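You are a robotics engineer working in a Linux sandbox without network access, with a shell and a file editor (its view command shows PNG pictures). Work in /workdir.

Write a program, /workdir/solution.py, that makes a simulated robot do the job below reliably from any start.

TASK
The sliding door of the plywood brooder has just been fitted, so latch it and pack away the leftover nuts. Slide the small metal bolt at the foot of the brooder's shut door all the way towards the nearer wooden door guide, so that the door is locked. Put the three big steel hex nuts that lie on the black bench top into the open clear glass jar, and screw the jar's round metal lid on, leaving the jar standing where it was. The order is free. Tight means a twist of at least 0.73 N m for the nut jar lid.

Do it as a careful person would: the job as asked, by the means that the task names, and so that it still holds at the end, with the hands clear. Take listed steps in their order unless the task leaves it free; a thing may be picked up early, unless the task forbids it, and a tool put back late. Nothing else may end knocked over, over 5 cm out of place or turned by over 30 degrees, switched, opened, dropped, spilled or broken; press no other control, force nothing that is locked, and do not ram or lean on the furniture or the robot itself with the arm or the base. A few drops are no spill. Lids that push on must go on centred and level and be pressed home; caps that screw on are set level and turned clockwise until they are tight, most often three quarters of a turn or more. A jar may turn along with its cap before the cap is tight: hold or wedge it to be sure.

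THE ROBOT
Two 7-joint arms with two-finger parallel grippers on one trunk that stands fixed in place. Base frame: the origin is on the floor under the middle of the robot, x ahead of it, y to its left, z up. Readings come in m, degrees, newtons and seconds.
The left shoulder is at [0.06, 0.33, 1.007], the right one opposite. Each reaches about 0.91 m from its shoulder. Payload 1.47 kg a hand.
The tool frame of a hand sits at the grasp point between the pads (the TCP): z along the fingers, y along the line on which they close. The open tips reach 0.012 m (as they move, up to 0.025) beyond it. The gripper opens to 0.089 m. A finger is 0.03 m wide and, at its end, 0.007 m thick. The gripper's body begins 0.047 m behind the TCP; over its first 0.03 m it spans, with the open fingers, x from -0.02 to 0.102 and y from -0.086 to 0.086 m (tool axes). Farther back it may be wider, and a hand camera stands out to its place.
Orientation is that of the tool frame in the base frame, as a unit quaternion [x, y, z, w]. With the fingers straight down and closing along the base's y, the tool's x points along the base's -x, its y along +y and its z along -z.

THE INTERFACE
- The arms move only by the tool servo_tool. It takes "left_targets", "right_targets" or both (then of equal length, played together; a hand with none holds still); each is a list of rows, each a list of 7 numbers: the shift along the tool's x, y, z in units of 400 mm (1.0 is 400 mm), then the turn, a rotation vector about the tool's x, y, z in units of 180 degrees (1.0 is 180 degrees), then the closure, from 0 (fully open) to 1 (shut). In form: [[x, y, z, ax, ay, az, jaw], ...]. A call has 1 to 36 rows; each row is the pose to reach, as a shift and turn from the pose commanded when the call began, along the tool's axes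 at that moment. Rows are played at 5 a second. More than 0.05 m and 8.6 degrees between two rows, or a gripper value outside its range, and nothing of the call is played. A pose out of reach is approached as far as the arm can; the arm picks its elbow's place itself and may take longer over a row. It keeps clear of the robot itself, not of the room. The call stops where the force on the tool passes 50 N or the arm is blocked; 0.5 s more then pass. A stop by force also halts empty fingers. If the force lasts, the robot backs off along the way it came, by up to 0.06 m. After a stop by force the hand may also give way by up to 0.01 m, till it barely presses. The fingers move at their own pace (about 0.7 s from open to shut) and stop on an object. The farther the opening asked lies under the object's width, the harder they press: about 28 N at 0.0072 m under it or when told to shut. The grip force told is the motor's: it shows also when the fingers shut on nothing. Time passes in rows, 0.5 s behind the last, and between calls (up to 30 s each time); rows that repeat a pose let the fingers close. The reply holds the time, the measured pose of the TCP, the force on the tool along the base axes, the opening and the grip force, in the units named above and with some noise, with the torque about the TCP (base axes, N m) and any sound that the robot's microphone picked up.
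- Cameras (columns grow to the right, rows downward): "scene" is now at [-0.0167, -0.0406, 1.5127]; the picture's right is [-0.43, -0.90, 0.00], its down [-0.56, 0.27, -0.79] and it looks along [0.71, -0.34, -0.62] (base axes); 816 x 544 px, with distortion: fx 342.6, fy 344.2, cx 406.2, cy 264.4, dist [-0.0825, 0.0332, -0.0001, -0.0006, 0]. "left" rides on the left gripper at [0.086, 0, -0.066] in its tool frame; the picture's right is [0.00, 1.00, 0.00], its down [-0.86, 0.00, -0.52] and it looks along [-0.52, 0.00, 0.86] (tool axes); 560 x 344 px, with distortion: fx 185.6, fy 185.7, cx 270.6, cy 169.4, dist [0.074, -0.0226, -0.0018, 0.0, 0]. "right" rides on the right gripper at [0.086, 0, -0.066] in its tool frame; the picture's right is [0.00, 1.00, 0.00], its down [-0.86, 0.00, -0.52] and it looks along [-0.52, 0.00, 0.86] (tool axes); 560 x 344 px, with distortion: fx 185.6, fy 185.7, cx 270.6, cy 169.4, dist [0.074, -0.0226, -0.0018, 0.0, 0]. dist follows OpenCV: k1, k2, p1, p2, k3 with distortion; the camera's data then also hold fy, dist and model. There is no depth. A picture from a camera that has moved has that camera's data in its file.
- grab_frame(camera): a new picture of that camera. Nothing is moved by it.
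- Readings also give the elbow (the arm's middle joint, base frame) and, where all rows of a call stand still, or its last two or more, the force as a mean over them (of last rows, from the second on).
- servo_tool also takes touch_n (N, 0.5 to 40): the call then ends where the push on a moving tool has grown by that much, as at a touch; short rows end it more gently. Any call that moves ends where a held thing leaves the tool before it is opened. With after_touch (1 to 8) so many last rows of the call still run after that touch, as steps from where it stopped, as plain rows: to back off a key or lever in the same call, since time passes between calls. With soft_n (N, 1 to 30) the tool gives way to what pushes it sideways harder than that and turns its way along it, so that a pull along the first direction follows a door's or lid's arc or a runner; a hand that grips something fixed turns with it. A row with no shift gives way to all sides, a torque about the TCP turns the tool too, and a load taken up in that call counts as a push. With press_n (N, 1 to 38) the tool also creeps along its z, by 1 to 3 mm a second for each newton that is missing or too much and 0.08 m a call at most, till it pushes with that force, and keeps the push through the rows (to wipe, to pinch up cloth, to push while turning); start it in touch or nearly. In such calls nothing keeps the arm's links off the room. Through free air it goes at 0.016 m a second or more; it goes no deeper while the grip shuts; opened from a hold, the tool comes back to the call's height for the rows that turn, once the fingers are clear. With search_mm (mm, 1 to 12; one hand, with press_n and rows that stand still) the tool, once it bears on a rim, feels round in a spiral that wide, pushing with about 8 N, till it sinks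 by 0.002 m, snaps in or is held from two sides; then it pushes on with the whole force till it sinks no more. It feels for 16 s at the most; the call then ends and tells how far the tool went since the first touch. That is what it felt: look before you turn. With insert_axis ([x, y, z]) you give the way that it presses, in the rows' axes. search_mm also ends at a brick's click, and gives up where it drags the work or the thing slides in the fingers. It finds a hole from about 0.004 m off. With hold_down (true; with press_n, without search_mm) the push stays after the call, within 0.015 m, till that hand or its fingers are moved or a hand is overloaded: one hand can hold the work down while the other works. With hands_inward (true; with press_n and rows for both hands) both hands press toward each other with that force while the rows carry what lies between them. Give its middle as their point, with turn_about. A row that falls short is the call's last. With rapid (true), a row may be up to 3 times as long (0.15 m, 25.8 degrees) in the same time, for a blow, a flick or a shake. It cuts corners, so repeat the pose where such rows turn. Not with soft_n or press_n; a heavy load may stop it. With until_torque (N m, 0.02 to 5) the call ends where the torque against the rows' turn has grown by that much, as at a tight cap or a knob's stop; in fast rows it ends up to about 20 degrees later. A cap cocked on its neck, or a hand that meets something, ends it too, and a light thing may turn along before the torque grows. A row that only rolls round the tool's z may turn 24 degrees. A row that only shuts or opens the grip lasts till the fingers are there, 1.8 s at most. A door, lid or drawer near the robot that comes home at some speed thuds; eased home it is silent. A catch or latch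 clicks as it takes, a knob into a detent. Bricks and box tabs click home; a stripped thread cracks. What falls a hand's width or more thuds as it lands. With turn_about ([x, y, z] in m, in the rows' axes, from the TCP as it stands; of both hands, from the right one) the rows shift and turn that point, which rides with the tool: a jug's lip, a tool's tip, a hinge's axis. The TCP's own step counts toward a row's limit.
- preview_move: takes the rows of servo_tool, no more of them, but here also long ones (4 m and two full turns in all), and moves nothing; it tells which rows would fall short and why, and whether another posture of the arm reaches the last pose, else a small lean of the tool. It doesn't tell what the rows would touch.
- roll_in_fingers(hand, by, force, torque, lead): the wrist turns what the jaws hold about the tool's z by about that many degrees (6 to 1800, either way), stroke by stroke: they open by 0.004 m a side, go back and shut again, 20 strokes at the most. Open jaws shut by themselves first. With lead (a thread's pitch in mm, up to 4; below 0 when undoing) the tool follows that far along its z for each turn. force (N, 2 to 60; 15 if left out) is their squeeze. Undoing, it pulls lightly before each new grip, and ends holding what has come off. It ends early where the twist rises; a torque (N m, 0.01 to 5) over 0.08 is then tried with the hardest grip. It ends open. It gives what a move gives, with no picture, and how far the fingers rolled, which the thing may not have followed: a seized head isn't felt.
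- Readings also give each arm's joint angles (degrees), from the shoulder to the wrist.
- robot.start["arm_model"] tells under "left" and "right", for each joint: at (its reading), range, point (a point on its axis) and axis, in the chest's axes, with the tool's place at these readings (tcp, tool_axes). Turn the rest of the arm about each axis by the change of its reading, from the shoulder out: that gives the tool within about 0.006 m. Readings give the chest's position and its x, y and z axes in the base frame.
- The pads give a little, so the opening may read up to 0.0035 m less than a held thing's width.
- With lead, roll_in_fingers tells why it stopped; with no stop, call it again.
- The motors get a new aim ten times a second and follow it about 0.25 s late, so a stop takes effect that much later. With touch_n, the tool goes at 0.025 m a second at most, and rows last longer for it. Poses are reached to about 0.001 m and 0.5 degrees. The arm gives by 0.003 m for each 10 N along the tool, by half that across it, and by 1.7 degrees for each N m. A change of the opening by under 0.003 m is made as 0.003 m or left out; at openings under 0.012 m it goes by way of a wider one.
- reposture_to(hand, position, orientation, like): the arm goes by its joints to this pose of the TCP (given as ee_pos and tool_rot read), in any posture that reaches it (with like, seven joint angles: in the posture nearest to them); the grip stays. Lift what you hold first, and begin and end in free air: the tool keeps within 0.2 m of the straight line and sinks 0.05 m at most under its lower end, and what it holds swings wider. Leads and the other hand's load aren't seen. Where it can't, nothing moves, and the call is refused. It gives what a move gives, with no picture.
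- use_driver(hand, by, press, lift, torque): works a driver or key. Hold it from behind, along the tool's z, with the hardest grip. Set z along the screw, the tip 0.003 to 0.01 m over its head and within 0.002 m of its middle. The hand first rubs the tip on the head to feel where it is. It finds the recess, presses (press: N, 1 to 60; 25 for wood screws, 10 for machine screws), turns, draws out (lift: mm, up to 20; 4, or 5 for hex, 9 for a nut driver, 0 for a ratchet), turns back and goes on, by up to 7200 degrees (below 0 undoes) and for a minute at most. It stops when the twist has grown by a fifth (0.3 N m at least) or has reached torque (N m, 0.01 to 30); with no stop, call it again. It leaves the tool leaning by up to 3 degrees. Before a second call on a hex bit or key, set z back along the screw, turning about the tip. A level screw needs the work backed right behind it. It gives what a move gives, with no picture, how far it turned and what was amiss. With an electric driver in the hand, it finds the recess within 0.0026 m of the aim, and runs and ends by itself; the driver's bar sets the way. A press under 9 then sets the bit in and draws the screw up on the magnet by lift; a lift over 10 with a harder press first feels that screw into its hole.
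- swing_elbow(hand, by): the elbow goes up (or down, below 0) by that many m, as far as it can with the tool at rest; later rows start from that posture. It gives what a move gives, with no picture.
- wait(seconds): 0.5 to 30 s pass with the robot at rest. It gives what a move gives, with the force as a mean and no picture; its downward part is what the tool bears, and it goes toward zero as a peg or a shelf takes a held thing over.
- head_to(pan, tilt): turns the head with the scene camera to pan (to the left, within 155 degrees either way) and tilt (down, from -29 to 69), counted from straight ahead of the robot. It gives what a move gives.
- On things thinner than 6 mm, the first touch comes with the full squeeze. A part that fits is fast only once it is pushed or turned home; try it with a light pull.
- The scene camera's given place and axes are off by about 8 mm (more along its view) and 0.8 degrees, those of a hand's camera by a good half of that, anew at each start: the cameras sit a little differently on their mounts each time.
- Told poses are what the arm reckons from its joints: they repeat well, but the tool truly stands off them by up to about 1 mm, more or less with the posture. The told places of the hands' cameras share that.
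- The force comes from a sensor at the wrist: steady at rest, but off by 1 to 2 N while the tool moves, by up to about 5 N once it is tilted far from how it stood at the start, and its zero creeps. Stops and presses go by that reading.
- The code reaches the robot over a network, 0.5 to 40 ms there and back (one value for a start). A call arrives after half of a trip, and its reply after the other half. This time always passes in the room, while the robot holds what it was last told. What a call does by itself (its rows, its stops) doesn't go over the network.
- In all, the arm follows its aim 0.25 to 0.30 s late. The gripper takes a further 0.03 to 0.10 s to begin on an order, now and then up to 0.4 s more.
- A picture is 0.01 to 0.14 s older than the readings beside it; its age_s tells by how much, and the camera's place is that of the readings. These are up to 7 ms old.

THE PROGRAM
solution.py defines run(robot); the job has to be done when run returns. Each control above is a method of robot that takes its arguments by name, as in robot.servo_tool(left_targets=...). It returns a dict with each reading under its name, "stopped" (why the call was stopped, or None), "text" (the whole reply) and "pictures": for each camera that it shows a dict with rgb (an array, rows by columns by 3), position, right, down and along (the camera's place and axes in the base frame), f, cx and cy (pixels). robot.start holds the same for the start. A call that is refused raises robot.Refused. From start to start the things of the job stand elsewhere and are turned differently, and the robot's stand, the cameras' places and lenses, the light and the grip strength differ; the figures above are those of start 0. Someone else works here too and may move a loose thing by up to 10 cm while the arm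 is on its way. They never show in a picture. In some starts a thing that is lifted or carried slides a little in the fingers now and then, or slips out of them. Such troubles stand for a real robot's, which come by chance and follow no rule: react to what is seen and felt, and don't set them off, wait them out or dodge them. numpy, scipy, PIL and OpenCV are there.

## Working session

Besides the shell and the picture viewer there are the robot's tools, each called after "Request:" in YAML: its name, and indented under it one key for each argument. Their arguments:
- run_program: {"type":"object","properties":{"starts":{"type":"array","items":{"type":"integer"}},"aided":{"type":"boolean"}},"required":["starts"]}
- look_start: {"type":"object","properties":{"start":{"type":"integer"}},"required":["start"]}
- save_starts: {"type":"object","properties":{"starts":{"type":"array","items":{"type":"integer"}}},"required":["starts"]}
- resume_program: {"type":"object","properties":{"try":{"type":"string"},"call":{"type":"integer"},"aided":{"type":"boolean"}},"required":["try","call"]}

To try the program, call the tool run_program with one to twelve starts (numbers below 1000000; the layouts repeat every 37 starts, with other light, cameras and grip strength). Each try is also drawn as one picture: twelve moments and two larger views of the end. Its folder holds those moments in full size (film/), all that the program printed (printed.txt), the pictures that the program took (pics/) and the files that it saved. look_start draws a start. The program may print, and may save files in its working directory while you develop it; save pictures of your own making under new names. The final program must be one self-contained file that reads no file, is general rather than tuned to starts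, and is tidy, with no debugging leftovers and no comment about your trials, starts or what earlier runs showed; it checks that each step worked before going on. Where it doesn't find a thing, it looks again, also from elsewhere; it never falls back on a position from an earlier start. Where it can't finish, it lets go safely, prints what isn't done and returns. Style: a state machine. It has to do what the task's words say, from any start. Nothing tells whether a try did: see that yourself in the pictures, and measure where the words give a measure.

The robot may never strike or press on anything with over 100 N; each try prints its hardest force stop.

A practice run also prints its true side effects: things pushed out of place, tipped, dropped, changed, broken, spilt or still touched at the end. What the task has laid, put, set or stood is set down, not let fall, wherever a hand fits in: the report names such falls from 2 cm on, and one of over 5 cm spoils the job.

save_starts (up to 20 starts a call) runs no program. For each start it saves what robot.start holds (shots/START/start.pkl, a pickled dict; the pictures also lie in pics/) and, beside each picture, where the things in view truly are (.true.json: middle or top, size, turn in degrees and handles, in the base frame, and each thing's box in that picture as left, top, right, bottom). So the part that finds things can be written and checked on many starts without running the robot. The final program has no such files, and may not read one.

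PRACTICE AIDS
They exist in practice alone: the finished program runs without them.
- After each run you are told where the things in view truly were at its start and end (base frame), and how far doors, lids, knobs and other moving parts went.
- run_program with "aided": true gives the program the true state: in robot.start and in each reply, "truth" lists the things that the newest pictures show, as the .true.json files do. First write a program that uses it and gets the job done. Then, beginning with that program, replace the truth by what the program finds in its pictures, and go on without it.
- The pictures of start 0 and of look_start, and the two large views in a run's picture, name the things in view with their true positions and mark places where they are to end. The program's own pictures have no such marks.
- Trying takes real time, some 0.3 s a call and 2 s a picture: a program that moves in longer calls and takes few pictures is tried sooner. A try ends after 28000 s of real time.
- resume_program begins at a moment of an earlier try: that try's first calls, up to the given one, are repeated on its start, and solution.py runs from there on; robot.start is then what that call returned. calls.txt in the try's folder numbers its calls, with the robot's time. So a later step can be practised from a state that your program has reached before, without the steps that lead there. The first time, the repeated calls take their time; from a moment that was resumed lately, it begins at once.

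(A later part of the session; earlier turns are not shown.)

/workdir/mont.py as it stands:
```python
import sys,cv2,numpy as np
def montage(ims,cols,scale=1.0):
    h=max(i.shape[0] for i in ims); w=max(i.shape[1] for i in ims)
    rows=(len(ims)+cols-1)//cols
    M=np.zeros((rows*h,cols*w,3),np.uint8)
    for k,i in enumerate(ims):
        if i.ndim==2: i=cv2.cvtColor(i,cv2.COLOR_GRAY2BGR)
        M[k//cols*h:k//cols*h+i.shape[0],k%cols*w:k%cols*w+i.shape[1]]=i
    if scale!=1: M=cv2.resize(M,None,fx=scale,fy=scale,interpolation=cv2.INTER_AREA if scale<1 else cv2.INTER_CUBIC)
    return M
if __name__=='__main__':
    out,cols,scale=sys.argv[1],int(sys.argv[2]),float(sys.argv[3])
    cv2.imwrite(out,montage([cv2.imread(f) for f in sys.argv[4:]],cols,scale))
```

Request:
run_program:
  starts: [42,45,46,49,50,58,63,68,71,76,81,96]
  aided: true

```text
start 42: the program ran to its end; ended at 25 s after 17 calls; force stops 0; side effects: none; picture: runs/009_start42/film.png
truly, at the start (base frame, m): brooder door bolt middle [0.392, -0.572, 0.916], slid to 0.022 (shut 0.0, open 0.022); m-sixteen hex nut middle [0.47, -0.43, 0.886], turned -180.0 degrees; nut jar middle [0.39, -0.34, 0.931], turned 180.0 degrees; m-sixteen hex nut middle [0.55, -0.43, 0.886], turned -180.0 degrees; m-sixteen hex nut middle [0.34, -0.44, 0.886], turned -180.0 degrees; brooder door middle [0.461, -0.592, 1.038], slid to -0.0 (shut 0.0, open 0.25); nut jar lid middle [0.53, -0.34, 0.886], turned -180.0 degrees
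truly, at the end (base frame, m): brooder door bolt middle [0.392, -0.572, 0.916], slid to 0.022 (shut 0.0, open 0.022); m-sixteen hex nut middle [0.47, -0.43, 0.886], turned -180.0 degrees; nut jar middle [0.39, -0.34, 0.931], turned 180.0 degrees; m-sixteen hex nut middle [0.55, -0.43, 0.886], turned -180.0 degrees; m-sixteen hex nut middle [0.34, -0.44, 0.886], turned -180.0 degrees; nut jar lid middle [0.53, -0.34, 0.886], turned -180.0 degrees; brooder door middle [0.461, -0.592, 1.038], slid to -0.0 (shut 0.0, open 0.25); vice jaw middle [0.558, -0.229, 0.821], slid to 0.096 (shut 0.0, open 0.1); vice handle middle [0.558, -0.206, 0.747], turned to 4320.0 degrees (shut 0.0, open 4500.0)
truly, parts that move: brooder door bolt slides from 0 (shut) to 22 (open) mm: 22 at the start, 22 to 22 on the way, 22 at the end; brooder door slides from 0 (shut) to 250 (open) mm: -0 at the start, -0 to -0 on the way, -0 at the end; vice jaw slides from 0 (shut) to 100 (open) mm: 96 at the start, 96 to 96 on the way, 96 at the end; vice handle turns from 0 (shut) to 4500 (open) degrees: 4320 at the start, 4320 to 4320 on the way, 4320 at the end
park cost 1.22 route 0 dq 3 t 4.1; view cost 0.84 route 0 dq 1 t 1.7; view cost 1.50 route 1 dq 0 t 9.1; view cost 0.18 route 0 dq 1 t 3.0; view cost 0.29 route 0 dq 0 t 2.9;

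start 45: the program ran to its end; ended at 25 s after 18 calls; force stops 0; side effects: none; picture: runs/009_start45/film.png
truly, at the start (base frame, m): brooder door bolt middle [0.468, -0.622, 0.916], slid to 0.022 (shut 0.0, open 0.022); m-sixteen hex nut middle [0.546, -0.48, 0.886], turned -180.0 degrees; nut jar middle [0.466, -0.39, 0.931], turned 180.0 degrees; m-sixteen hex nut middle [0.626, -0.48, 0.886], turned -180.0 degrees; m-sixteen hex nut middle [0.416, -0.49, 0.886], turned -180.0 degrees; brooder door middle [0.537, -0.642, 1.038], slid to -0.0 (shut 0.0, open 0.25); nut jar lid middle [0.606, -0.39, 0.886], turned -180.0 degrees
truly, at the end (base frame, m): brooder door bolt middle [0.468, -0.622, 0.916], slid to 0.022 (shut 0.0, open 0.022); m-sixteen hex nut middle [0.546, -0.48, 0.886], turned -180.0 degrees; nut jar middle [0.466, -0.39, 0.931], turned 180.0 degrees; m-sixteen hex nut middle [0.626, -0.48, 0.886], turned -180.0 degrees; m-sixteen hex nut middle [0.416, -0.49, 0.886], turned -180.0 degrees; nut jar lid middle [0.606, -0.39, 0.886], turned -180.0 degrees; brooder door middle [0.537, -0.642, 1.038], slid to -0.0 (shut 0.0, open 0.25); vice jaw middle [0.608, -0.279, 0.821], slid to 0.096 (shut 0.0, open 0.1); vice handle middle [0.608, -0.256, 0.747], turned to 4320.0 degrees (shut 0.0, open 4500.0)
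truly, parts that move: brooder door bolt slides from 0 (shut) to 22 (open) mm: 22 at the start, 22 to 22 on the way, 22 at the end; brooder door slides from 0 (shut) to 250 (open) mm: -0 at the start, -0 to -0 on the way, -0 at the end; vice jaw slides from 0 (shut) to 100 (open) mm: 96 at the start, 96 to 96 on the way, 96 at the end; vice handle turns from 0 (shut) to 4500 (open) degrees: 4320 at the start, 4320 to 4320 on the way, 4320 at the end
park cost 0.34 route 0 dq 0 t 2.5; view cost 1.44 route 1 dq 15 t 2.8; view cost 1.58 route 1 dq 5 t 9.7; view cost 0.20 route 0 dq 0 t 3.0; view cost 0.22 route 0 dq 0 t 3.0;

start 46: the program ran to its end; ended at 20 s after 15 calls; force stops 0; side effects: none; picture: runs/009_start46/film.png
truly, at the start (base frame, m): brooder door bolt middle [0.766, -0.225, 0.916], slid to 0.022 (shut 0.0, open 0.022); m-sixteen hex nut middle [0.721, -0.07, 0.886], turned -135.0 degrees; nut jar middle [0.6, -0.063, 0.931], turned -135.0 degrees; m-sixteen hex nut middle [0.777, -0.013, 0.886], turned -135.0 degrees; m-sixteen hex nut middle [0.636, -0.169, 0.886], turned -135.0 degrees
truly, at the end (base frame, m): brooder door bolt middle [0.766, -0.225, 0.916], slid to 0.022 (shut 0.0, open 0.022); m-sixteen hex nut middle [0.721, -0.07, 0.886], turned -135.0 degrees; nut jar middle [0.6, -0.063, 0.931], turned -135.0 degrees; m-sixteen hex nut middle [0.777, -0.013, 0.886], turned -135.0 degrees; m-sixteen hex nut middle [0.636, -0.169, 0.886], turned -135.0 degrees; nut jar lid middle [0.699, 0.036, 0.886], turned -135.0 degrees; brooder door middle [0.829, -0.191, 1.038], slid to -0.0 (shut 0.0, open 0.25); vice jaw middle [0.663, 0.197, 0.821], slid to 0.096 (shut 0.0, open 0.1); vice handle middle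 [0.646, 0.214, 0.747], turned to 4320.0 degrees (shut 0.0, open 4500.0)
truly, parts that move: brooder door bolt slides from 0 (shut) to 22 (open) mm: 22 at the start, 22 to 22 on the way, 22 at the end; brooder door slides from 0 (shut) to 250 (open) mm: -0 at the start, -0 to -0 on the way, -0 at the end; vice jaw slides from 0 (shut) to 100 (open) mm: 96 at the start, 96 to 96 on the way, 96 at the end; vice handle turns from 0 (shut) to 4500 (open) degrees: 4320 at the start, 4320 to 4320 on the way, 4320 at the end
park cost 0.37 route 0 dq 1 t 2.5; view cost 3.07 route 1 dq 3 t 4.6; view cost 1.32 route 0 dq 2 t 2.5; view cost 0.53 route 0 dq 2 t 3.7; view cost 0.39 route 0 dq 2 t 3.0;

start 49: the program ran to its end; ended at 18 s after 13 calls; force stops 0; side effects: none; picture: runs/009_start49/film.png
truly, at the start (base frame, m): brooder door bolt middle [0.766, -0.296, 0.916], slid to 0.022 (shut 0.0, open 0.022); m-sixteen hex nut middle [0.721, -0.141, 0.886], turned -135.0 degrees; nut jar middle [0.6, -0.134, 0.931], turned -135.0 degrees; m-sixteen hex nut middle [0.777, -0.084, 0.886], turned -135.0 degrees; m-sixteen hex nut middle [0.636, -0.24, 0.886], turned -135.0 degrees
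truly, at the end (base frame, m): brooder door bolt middle [0.766, -0.296, 0.916], slid to 0.022 (shut 0.0, open 0.022); m-sixteen hex nut middle [0.721, -0.141, 0.886], turned -135.0 degrees; nut jar middle [0.6, -0.134, 0.931], turned -135.0 degrees; m-sixteen hex nut middle [0.777, -0.084, 0.886], turned -135.0 degrees; m-sixteen hex nut middle [0.636, -0.24, 0.886], turned -135.0 degrees; nut jar lid middle [0.699, -0.035, 0.886], turned -135.0 degrees; brooder door middle [0.829, -0.261, 1.038], slid to -0.0 (shut 0.0, open 0.25); vice jaw middle [0.627, 0.162, 0.821], slid to 0.096 (shut 0.0, open 0.1)
truly, parts that move: brooder door bolt slides from 0 (shut) to 22 (open) mm: 22 at the start, 22 to 22 on the way, 22 at the end; brooder door slides from 0 (shut) to 250 (open) mm: -0 at the start, -0 to -0 on the way, -0 at the end; vice jaw slides from 0 (shut) to 100 (open) mm: 96 at the start, 96 to 96 on the way, 96 at the end
park cost 0.37 route 0 dq 1 t 2.6; view cost 1.21 route 0 dq 4 t 3.3; view cost 0.74 route 0 dq 2 t 1.9; view cost 0.60 route 0 dq 1 t 3.1; view cost 0.30 route 0 dq 1 t 3.0;

start 50: the program ran to its end; ended at 18 s after 13 calls; force stops 0; side effects: none; picture: runs/009_start50/film.png
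truly, at the start (base frame, m): brooder door bolt middle [0.562, -0.247, 0.916], slid to 0.022 (shut 0.0, open 0.022); m-sixteen hex nut middle [0.517, -0.091, 0.886], turned -135.0 degrees; nut jar middle [0.397, -0.084, 0.931], turned -135.0 degrees; m-sixteen hex nut middle [0.573, -0.035, 0.886], turned -135.0 degrees; m-sixteen hex nut middle [0.432, -0.19, 0.886], turned -135.0 degrees; brooder door middle [0.625, -0.212, 1.038], slid to -0.0 (shut 0.0, open 0.25); nut jar lid middle [0.496, 0.015, 0.886], turned -135.0 degrees
truly, at the end (base frame, m): brooder door bolt middle [0.562, -0.247, 0.916], slid to 0.022 (shut 0.0, open 0.022); m-sixteen hex nut middle [0.517, -0.091, 0.886], turned -135.0 degrees; nut jar middle [0.397, -0.084, 0.931], turned -135.0 degrees; m-sixteen hex nut middle [0.573, -0.035, 0.886], turned -135.0 degrees; m-sixteen hex nut middle [0.432, -0.19, 0.886], turned -135.0 degrees; nut jar lid middle [0.496, 0.015, 0.886], turned -135.0 degrees; brooder door middle [0.625, -0.212, 1.038], slid to -0.0 (shut 0.0, open 0.25); vice jaw middle [0.521, 0.197, 0.821], slid to 0.096 (shut 0.0, open 0.1)
truly, parts that move: brooder door bolt slides from 0 (shut) to 22 (open) mm: 22 at the start, 22 to 22 on the way, 22 at the end; brooder door slides from 0 (shut) to 250 (open) mm: -0 at the start, -0 to -0 on the way, -0 at the end; vice jaw slides from 0 (shut) to 100 (open) mm: 96 at the start, 96 to 96 on the way, 96 at the end
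park cost 0.96 route 0 dq 4 t 3.4; view cost 0.31 route 0 dq 2 t 2.4; view cost 0.11 route 0 dq 2 t 2.1; view cost 0.20 route 0 dq 3 t 2.9; view cost 0.26 route 0 dq 2 t 3.0;

start 58: the program ran to its end; ended at 25 s after 17 calls; force stops 0; side effects: none; picture: runs/009_start58/film.png
truly, at the start (base frame, m): brooder door bolt middle [0.583, -0.113, 0.916], slid to 0.022 (shut 0.0, open 0.022); m-sixteen hex nut middle [0.537, 0.043, 0.886], turned -135.0 degrees; nut jar middle [0.417, 0.05, 0.931], turned -135.0 degrees; m-sixteen hex nut middle [0.594, 0.099, 0.886], turned -135.0 degrees; m-sixteen hex nut middle [0.453, -0.056, 0.886], turned -135.0 degrees; nut jar lid middle [0.516, 0.149, 0.886], turned -135.0 degrees; brooder door middle [0.646, -0.078, 1.038], slid to -0.0 (shut 0.0, open 0.25); vice jaw middle [0.521, 0.268, 0.821], slid to 0.096 (shut 0.0, open 0.1); wire mesh cover middle [0.787, -0.238, 1.201], turned -135.0 degrees
truly, at the end (base frame, m): brooder door bolt middle [0.583, -0.113, 0.916], slid to 0.022 (shut 0.0, open 0.022); m-sixteen hex nut middle [0.537, 0.043, 0.886], turned -135.0 degrees; nut jar middle [0.417, 0.05, 0.931], turned -135.0 degrees; m-sixteen hex nut middle [0.594, 0.099, 0.886], turned -135.0 degrees; m-sixteen hex nut middle [0.453, -0.056, 0.886], turned -135.0 degrees; nut jar lid middle [0.516, 0.149, 0.886], turned -135.0 degrees; brooder door middle [0.646, -0.078, 1.038], slid to -0.0 (shut 0.0, open 0.25); vice jaw middle [0.521, 0.268, 0.821], slid to 0.096 (shut 0.0, open 0.1); vice handle middle [0.505, 0.284, 0.747], turned to 4320.0 degrees (shut 0.0, open 4500.0)
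truly, parts that move: brooder door bolt slides from 0 (shut) to 22 (open) mm: 22 at the start, 22 to 22 on the way, 22 at the end; brooder door slides from 0 (shut) to 250 (open) mm: -0 at the start, -0 to -0 on the way, -0 at the end; vice jaw slides from 0 (shut) to 100 (open) mm: 96 at the start, 96 to 96 on the way, 96 at the end; vice handle turns from 0 (shut) to 4500 (open) degrees: 4320 at the start, 4320 to 4320 on the way, 4320 at the end
park cost 0.50 route 0 dq 1 t 3.1; view cost 0.22 route 0 dq 1 t 1.9; view cost 0.54 route 0 dq 2 t 2.0; view cost 1.48 route 2 dq 3 t 10.8; view cost 0.23 route 0 dq 2 t 3.0;

start 63: the program ran to its end; ended at 28 s after 19 calls; force stops 0; side effects: none; picture: runs/009_start63/film.png
truly, at the start (base frame, m): brooder door bolt middle [0.771, -0.23, 0.916], slid to 0.022 (shut 0.0, open 0.022); m-sixteen hex nut middle [0.726, -0.075, 0.886], turned -135.0 degrees; nut jar middle [0.605, -0.068, 0.931], turned -135.0 degrees; m-sixteen hex nut middle [0.782, -0.018, 0.886], turned -135.0 degrees; m-sixteen hex nut middle [0.641, -0.174, 0.886], turned -135.0 degrees
truly, at the end (base frame, m): brooder door bolt middle [0.771, -0.23, 0.916], slid to 0.022 (shut 0.0, open 0.022); m-sixteen hex nut middle [0.726, -0.075, 0.886], turned -135.0 degrees; nut jar middle [0.605, -0.068, 0.931], turned -135.0 degrees; m-sixteen hex nut middle [0.782, -0.018, 0.886], turned -135.0 degrees; m-sixteen hex nut middle [0.641, -0.174, 0.886], turned -135.0 degrees; nut jar lid middle [0.704, 0.031, 0.886], turned -135.0 degrees; brooder door middle [0.834, -0.196, 1.038], slid to -0.0 (shut 0.0, open 0.25); vice jaw middle [0.627, 0.233, 0.821], slid to 0.096 (shut 0.0, open 0.1)
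truly, parts that move: brooder door bolt slides from 0 (shut) to 22 (open) mm: 22 at the start, 22 to 22 on the way, 22 at the end; brooder door slides from 0 (shut) to 250 (open) mm: -0 at the start, -0 to -0 on the way, -0 at the end; vice jaw slides from 0 (shut) to 100 (open) mm: 96 at the start, 96 to 96 on the way, 96 at the end
park cost 0.42 route 0 dq 0 t 2.6; view cost 3.30 route 2 dq 2 t 4.6; view cost 1.99 route 1 dq 4 t 9.9; view cost 0.52 route 0 dq 1 t 3.6; view cost 0.39 route 0 dq 2 t 3.0;

start 68: the program ran to its end; ended at 21 s after 16 calls; force stops 0; side effects: none; picture: runs/009_start68/film.png
truly, at the start (base frame, m): brooder door bolt middle [0.752, -0.128, 0.916], slid to 0.022 (shut 0.0, open 0.022); m-sixteen hex nut middle [0.706, 0.028, 0.886], turned -135.0 degrees; nut jar middle [0.586, 0.035, 0.931], turned -135.0 degrees; m-sixteen hex nut middle [0.763, 0.084, 0.886], turned -135.0 degrees; m-sixteen hex nut middle [0.622, -0.071, 0.886], turned -135.0 degrees
truly, at the end (base frame, m): brooder door bolt middle [0.752, -0.128, 0.916], slid to 0.022 (shut 0.0, open 0.022); m-sixteen hex nut middle [0.706, 0.028, 0.886], turned -135.0 degrees; nut jar middle [0.586, 0.035, 0.931], turned -135.0 degrees; m-sixteen hex nut middle [0.763, 0.084, 0.886], turned -135.0 degrees; m-sixteen hex nut middle [0.622, -0.071, 0.886], turned -135.0 degrees; nut jar lid middle [0.685, 0.134, 0.886], turned -135.0 degrees; brooder door middle [0.815, -0.093, 1.038], slid to -0.0 (shut 0.0, open 0.25); vice jaw middle [0.592, 0.197, 0.821], slid to 0.096 (shut 0.0, open 0.1); vice handle middle [0.576, 0.214, 0.747], turned to 4320.0 degrees (shut 0.0, open 4500.0)
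truly, parts that move: brooder door bolt slides from 0 (shut) to 22 (open) mm: 22 at the start, 22 to 22 on the way, 22 at the end; brooder door slides from 0 (shut) to 250 (open) mm: -0 at the start, -0 to -0 on the way, -0 at the end; vice jaw slides from 0 (shut) to 100 (open) mm: 96 at the start, 96 to 96 on the way, 96 at the end; vice handle turns from 0 (shut) to 4500 (open) degrees: 4320 at the start, 4320 to 4320 on the way, 4320 at the end
park cost 0.34 route 0 dq 1 t 2.2; view cost 0.85 route 0 dq 2 t 3.0; view cost 1.22 route 0 dq 2 t 2.1; view cost 1.86 route 1 dq 1 t 7.7; view cost 0.22 route 0 dq 1 t 2.2;

start 71: the program crashed; ended at 0 s after 0 calls; force stops 0; side effects: none; picture: runs/009_start71/film.png
truly, at the start (base frame, m): m-sixteen hex nut middle [0.41, -0.598, 0.886], turned -180.0 degrees; nut jar middle [0.33, -0.508, 0.931], turned 180.0 degrees; m-sixteen hex nut middle [0.49, -0.598, 0.886], turned -180.0 degrees; m-sixteen hex nut middle [0.28, -0.608, 0.886], turned -180.0 degrees; brooder door middle [0.401, -0.76, 1.038], slid to -0.0 (shut 0.0, open 0.25); wire mesh cover middle [0.387, -0.973, 1.201], turned 180.0 degrees
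truly, at the end (base frame, m): m-sixteen hex nut middle [0.41, -0.598, 0.886], turned -180.0 degrees; nut jar middle [0.33, -0.508, 0.931], turned 180.0 degrees; m-sixteen hex nut middle [0.49, -0.598, 0.886], turned -180.0 degrees; m-sixteen hex nut middle [0.28, -0.608, 0.886], turned -180.0 degrees; brooder door middle [0.401, -0.76, 1.038], slid to -0.0 (shut 0.0, open 0.25); wire mesh cover middle [0.387, -0.973, 1.201], turned 180.0 degrees
truly, parts that move: brooder door slides from 0 (shut) to 250 (open) mm: -0 at the start, -0 to -0 on the way, -0 at the end
Traceback (most recent call last):
  File "solution.py", line 521, in run
    b=[t for t in robot.start['truth'] if t['name']=='brooder door bolt'][0]
      ~~~~~~~~~~~~~~~~~~~~~~~~~~~~~~~~~~~~~~~~~~~~~~~~~~~~~~~~~~~~~~~~~~~^^^
IndexError: list index out of range

start 76: the program ran to its end; ended at 22 s after 16 calls; force stops 0; side effects: none; picture: runs/009_start76/film.png
truly, at the start (base frame, m): brooder door bolt middle [0.689, -0.12, 0.916], slid to 0.022 (shut 0.0, open 0.022); m-sixteen hex nut middle [0.643, 0.035, 0.886], turned -135.0 degrees; nut jar middle [0.523, 0.043, 0.931], turned -135.0 degrees; m-sixteen hex nut middle [0.7, 0.092, 0.886], turned -135.0 degrees; m-sixteen hex nut middle [0.559, -0.064, 0.886], turned -135.0 degrees; nut jar lid middle [0.622, 0.142, 0.886], turned -135.0 degrees; vice jaw middle [0.557, 0.232, 0.821], slid to 0.096 (shut 0.0, open 0.1); brooder door middle [0.752, -0.085, 1.038], slid to -0.0 (shut 0.0, open 0.25)
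truly, at the end (base frame, m): brooder door bolt middle [0.689, -0.12, 0.916], slid to 0.022 (shut 0.0, open 0.022); m-sixteen hex nut middle [0.643, 0.035, 0.886], turned -135.0 degrees; nut jar middle [0.523, 0.043, 0.931], turned -135.0 degrees; m-sixteen hex nut middle [0.7, 0.092, 0.886], turned -135.0 degrees; m-sixteen hex nut middle [0.559, -0.064, 0.886], turned -135.0 degrees; nut jar lid middle [0.622, 0.142, 0.886], turned -135.0 degrees; brooder door middle [0.752, -0.085, 1.038], slid to -0.0 (shut 0.0, open 0.25); vice jaw middle [0.557, 0.232, 0.821], slid to 0.096 (shut 0.0, open 0.1); vice handle middle [0.54, 0.249, 0.747], turned to 4320.0 degrees (shut 0.0, open 4500.0)
truly, parts that move: brooder door bolt slides from 0 (shut) to 22 (open) mm: 22 at the start, 22 to 22 on the way, 22 at the end; vice jaw slides from 0 (shut) to 100 (open) mm: 96 at the start, 96 to 96 on the way, 96 at the end; brooder door slides from 0 (shut) to 250 (open) mm: -0 at the start, -0 to -0 on the way, -0 at the end; vice handle turns from 0 (shut) to 4500 (open) degrees: 4320 at the start, 4320 to 4320 on the way, 4320 at the end
park cost 0.43 route 0 dq 1 t 2.6; view cost 0.37 route 0 dq 3 t 2.6; view cost 1.46 route 0 dq 1 t 2.1; view cost 1.51 route 1 dq 4 t 7.8; view cost 0.20 route 0 dq 1 t 2.6;

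start 81: the program ran to its end; ended at 17 s after 13 calls; force stops 0; side effects: none; picture: runs/009_start81/film.png
truly, at the start (base frame, m): brooder door bolt middle [0.722, -0.323, 0.916], slid to 0.022 (shut 0.0, open 0.022); m-sixteen hex nut middle [0.677, -0.167, 0.886], turned -135.0 degrees; nut jar middle [0.557, -0.16, 0.931], turned -135.0 degrees; m-sixteen hex nut middle [0.733, -0.111, 0.886], turned -135.0 degrees; m-sixteen hex nut middle [0.592, -0.266, 0.886], turned -135.0 degrees
truly, at the end (base frame, m): brooder door bolt middle [0.722, -0.323, 0.916], slid to 0.022 (shut 0.0, open 0.022); m-sixteen hex nut middle [0.677, -0.167, 0.886], turned -135.0 degrees; nut jar middle [0.557, -0.16, 0.931], turned -135.0 degrees; m-sixteen hex nut middle [0.733, -0.111, 0.886], turned -135.0 degrees; m-sixteen hex nut middle [0.592, -0.266, 0.886], turned -135.0 degrees; nut jar lid middle [0.655, -0.061, 0.886], turned -135.0 degrees; brooder door middle [0.785, -0.288, 1.038], slid to -0.0 (shut 0.0, open 0.25); vice jaw middle [0.592, 0.126, 0.821], slid to 0.096 (shut 0.0, open 0.1)
truly, parts that move: brooder door bolt slides from 0 (shut) to 22 (open) mm: 22 at the start, 22 to 22 on the way, 22 at the end; brooder door slides from 0 (shut) to 250 (open) mm: -0 at the start, -0 to -0 on the way, -0 at the end; vice jaw slides from 0 (shut) to 100 (open) mm: 96 at the start, 96 to 96 on the way, 96 at the end
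park cost 0.35 route 0 dq 1 t 2.5; view cost 0.73 route 0 dq 2 t 3.0; view cost 0.20 route 0 dq 1 t 2.2; view cost 0.34 route 0 dq 1 t 3.0; view cost 0.23 route 0 dq 0 t 3.0;

start 96: the program ran to its end; ended at 21 s after 16 calls; force stops 0; side effects: none; picture: runs/009_start96/film.png
truly, at the start (base frame, m): brooder door bolt middle [0.729, -0.117, 0.916], slid to 0.022 (shut 0.0, open 0.022); m-sixteen hex nut middle [0.683, 0.038, 0.886], turned -135.0 degrees; nut jar middle [0.563, 0.045, 0.931], turned -135.0 degrees; m-sixteen hex nut middle [0.74, 0.095, 0.886], turned -135.0 degrees; m-sixteen hex nut middle [0.598, -0.061, 0.886], turned -135.0 degrees
truly, at the end (base frame, m): brooder door bolt middle [0.729, -0.117, 0.916], slid to 0.022 (shut 0.0, open 0.022); m-sixteen hex nut middle [0.683, 0.038, 0.886], turned -135.0 degrees; nut jar middle [0.563, 0.045, 0.931], turned -135.0 degrees; m-sixteen hex nut middle [0.74, 0.095, 0.886], turned -135.0 degrees; m-sixteen hex nut middle [0.598, -0.061, 0.886], turned -135.0 degrees; nut jar lid middle [0.662, 0.144, 0.886], turned -135.0 degrees; brooder door middle [0.791, -0.082, 1.038], slid to -0.0 (shut 0.0, open 0.25); vice jaw middle [0.592, 0.339, 0.821], slid to 0.096 (shut 0.0, open 0.1)
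truly, parts that move: brooder door bolt slides from 0 (shut) to 22 (open) mm: 22 at the start, 22 to 22 on the way, 22 at the end; brooder door slides from 0 (shut) to 250 (open) mm: -0 at the start, -0 to -0 on the way, -0 at the end; vice jaw slides from 0 (shut) to 100 (open) mm: 96 at the start, 96 to 96 on the way, 96 at the end; vice handle turns from 0 (shut) to 4500 (open) degrees: 4320 at the start, 4320 to 4320 on the way, 4320 at the end
park cost 0.37 route 0 dq 1 t 2.2; view cost 0.36 route 0 dq 2 t 3.0; view cost 1.08 route 0 dq 2 t 2.0; view cost 1.69 route 2 dq 3 t 7.3; view cost 0.15 route 0 dq 1 t 2.2;
```

```bash
cd /workdir; python3 - <<'E'
from dev import *
import glob
ims=[]
for s in ['008_start19','009_start42','009_start46','009_start50','009_start71']:
    d=pickle.load(open(f'runs/{s}/survey.pkl','rb'))
    ims+=[v[0]['rgb'][...,::-1] for v in d['views']]
cv2.imwrite('v/a.png',montage(ims,4,0.8))
E
```

```text
Traceback (most recent call last):
  File "<stdin>", line 5, in <module>
FileNotFoundError: [Errno 2] No such file or directory: 'runs/009_start71/survey.pkl'
```

View /workdir/v/a.png

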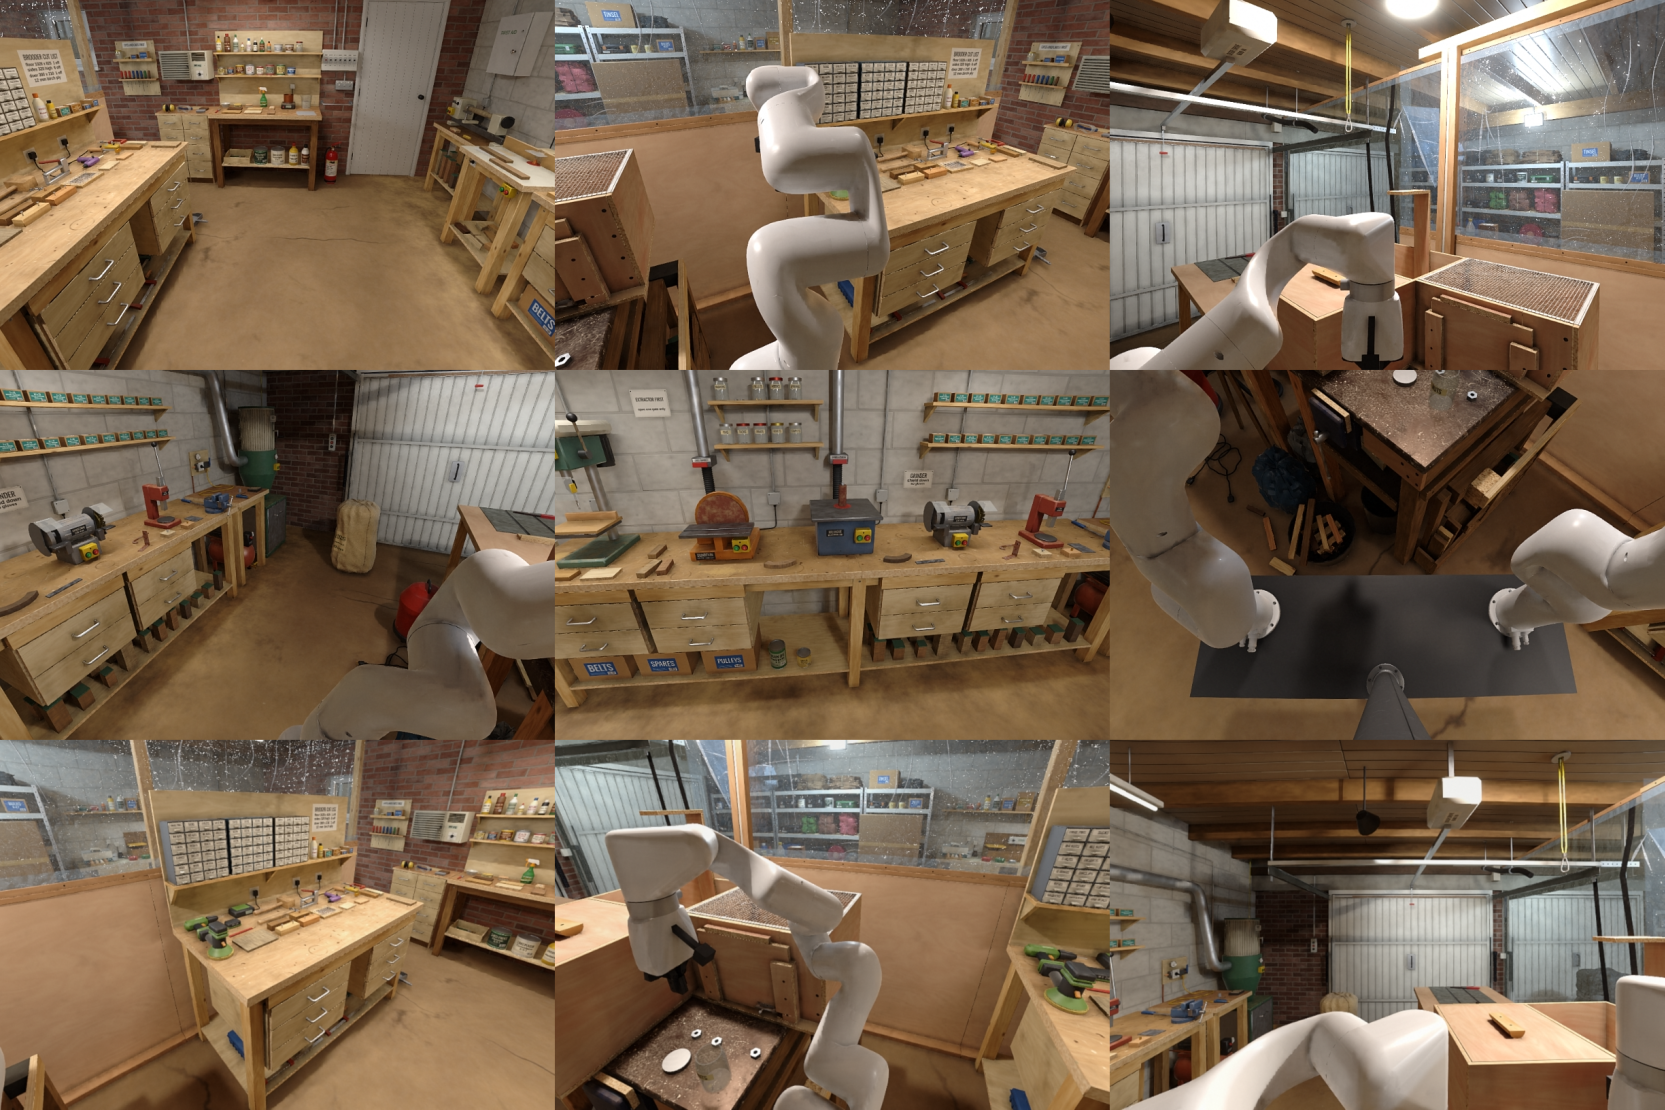

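```bash
cd /workdir && ls && wc -l src/* exp/* dev.py
```

```text
chk.py
dev.py
exp
mont.py
pics
runs
shots
show.sh
solution.py
src
start0
tab.py
v
   52 src/00_head.py
   80 src/10_geometry.py
   20 src/20_view.py
  244 src/30_planner.py
  112 src/40_arm.py
   36 exp/base.py
   32 exp/body.py
   23 exp/e1.py
   34 exp/e2.py
   49 exp/e3.py
   48 exp/e4.py
    7 exp/e5.py
   39 exp/e6.py
   42 exp/kin.py
   41 dev.py
  859 total
```

```bash
cd /workdir && cat src/00_head.py src/10_geometry.py src/20_view.py
```

```text
"""Latch the brooder's door, put the three nuts into the jar and screw the jar's lid on.

One hand does the work, guided by its camera; the other holds the jar while the lid is turned.
Lengths are in metres, angles in radians. The brooder's frame has its origin on the floor under
the open bolt, x along the door towards the side wall, y out of the door and z up.
"""
from collections import Counter, namedtuple
from enum import Enum, auto

import cv2
import numpy as np
from scipy import ndimage
from scipy.optimize import least_squares
from scipy.spatial.transform import Rotation

DEG = np.pi / 180
UP = np.array([0.0, 0.0, 1.0])
SIDES = ('left', 'right')

# The loose things.
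NUT_COUNT = 3
NUT_RADIUS, NUT_HEIGHT = 0.015, 0.013
LID_RADIUS, LID_HEIGHT = 0.0365, 0.013
JAR_RADIUS, JAR_HEIGHT = 0.036, 0.103
LID_OVERLAP = 0.006                     # how far the loose lid sinks over the jar's neck
TIGHT, TIGHT_AIM = 0.73, 0.92           # N m

# The bench and the brooder, in the brooder's frame.
BENCH_HEIGHT = 0.88
KNOB_OPEN = np.array([0.007, 0.015, 0.916])
KNOB_RADIUS, BOLT_TRAVEL = 0.005, 0.022
WORK_AREA = np.array([[-0.21, 0.03], [0.31, 0.45]])
SOLIDS = np.array([                     # from and to in x, y and z
    [-0.300, 0.320, -0.40, -0.010, 0.88, 1.220],    # front wall and door
    [-0.205, 0.320, -0.10, 0.014, 0.88, 0.894],     # ledge
    [-0.115, -0.035, -0.10, 0.003, 0.88, 1.110],    # near guide
    [0.180, 0.270, -0.10, 0.003, 0.88, 1.110],      # far guide
    [-0.050, 0.210, -0.10, 0.005, 1.15, 1.190],     # door handle
    [0.315, 0.900, -0.40, 0.415, 0.88, 1.240],      # side wing
    [-3.000, 3.000, -3.00, -0.250, 0.00, 3.000],    # everything behind the brooder
    [0.500, 3.000, -3.00, 0.415, 0.00, 3.000],      # everything beyond the wing
])

# The gripper.
FULL_OPENING = 0.0887
PAD_HALF_WIDTH = 0.015


class Setback(Exception):
    """A step did not work out; the state machine decides what to try next."""


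# ---------------------------------------------------------------- geometry

def unit(v):
    v = np.asarray(v, float)
    return v / np.linalg.norm(v, axis=-1, keepdims=True)


def heading(angle):
    """The level unit vector at this angle from x."""
    return np.array([np.cos(angle), np.sin(angle), 0.0])


def turn(axis, angle):
    """The rotation matrix about a unit axis, or a stack of them for an array of angles."""
    k = np.array([[0, -axis[2], axis[1]], [axis[2], 0, -axis[0]], [-axis[1], axis[0], 0]])
    angle = np.asarray(angle, float)[..., None, None]
    return np.eye(3) + np.sin(angle) * k + (1 - np.cos(angle)) * (k @ k)


def rotvec(matrix):
    return Rotation.from_matrix(matrix).as_rotvec()


def hand_axes(azimuth, lean=0.0):
    """Tool axes with the fingers down and closing level, and the camera on the azimuth's side.

    A positive lean tips the wrist towards that side, a negative one away from it.
    """
    z = -np.cos(lean) * UP - np.sin(lean) * heading(azimuth)
    x = np.cos(lean) * heading(azimuth) - np.sin(lean) * UP
    return np.column_stack([x, np.cross(z, x), z])


def tip_reach(opening):
    """How far the finger tips stand beyond the TCP: their links swing as the jaws close."""
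    return np.sqrt(0.055 ** 2 - (opening / 2 - 0.009) ** 2) - 0.0299


class Pose(namedtuple('Pose', 'p R')):
    """A position and three axes (the columns of R) in the base frame."""

    def to_base(self, points):
        return self.p + np.asarray(points) @ self.R.T

    def to_local(self, points):
        return (np.asarray(points) - self.p) @ self.R

    def shifted(self, shift):
        return Pose(self.p + shift, self.R)

    def at_height(self, z):
        return self.shifted((z - self.p[2]) * UP)

    def swung(self, centre, angle):
        """This pose turned about the upright through centre, anticlockwise from above."""
        spin = turn(UP, angle)
        return Pose(centre + spin @ (self.p - centre), spin @ self.R)

    def towards(self, goal, share):
        spin = Rotation.from_rotvec(share * rotvec(self.R.T @ goal.R)).as_matrix()
        return Pose(self.p + share * (goal.p - self.p), self.R @ spin)

    def offset(self, goal):
        """The distance and the angle to another pose."""
        return np.linalg.norm(goal.p - self.p), np.linalg.norm(rotvec(self.R.T @ goal.R))

    @property
    def azimuth(self):
        """The level direction of x, taken from y so that it holds for a leaning hand too."""
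        return np.arctan2(self.R[1, 1], self.R[0, 1]) + np.pi / 2


def level_frame(x, y, yaw):
    return Pose(np.array([x, y, 0.0]), turn(UP, yaw))


def flat_distance(a, b):
    return np.linalg.norm((np.asarray(a) - b)[..., :2], axis=-1)


# ---------------------------------------------------------------- seeing

class View:
    """A picture together with its camera."""

    def __init__(self, picture, opening=None):
        self.picture, self.opening = picture, opening
        axes = np.column_stack([picture['right'], picture['down'], picture['along']])
        self.told = Pose(np.array(picture['position'], float), Rotation.from_matrix(axes).as_matrix())
        self.camera = self.told
        self.focal = np.array([picture['f'], picture.get('fy', picture['f'])])
        self.centre = np.array([picture['cx'], picture['cy']])
        self.dist = np.array(picture.get('dist', np.zeros(5)), float)
        self.rgb = np.asarray(picture['rgb'], np.float32)

    def corrected(self, mount_error):
        """Applies a shift and a turn of the camera on its mount, in the camera's own axes."""
        self.camera = Pose(self.told.to_base(mount_error[:3]),
                           self.told.R @ Rotation.from_rotvec(mount_error[3:]).as_matrix())
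        return self
```

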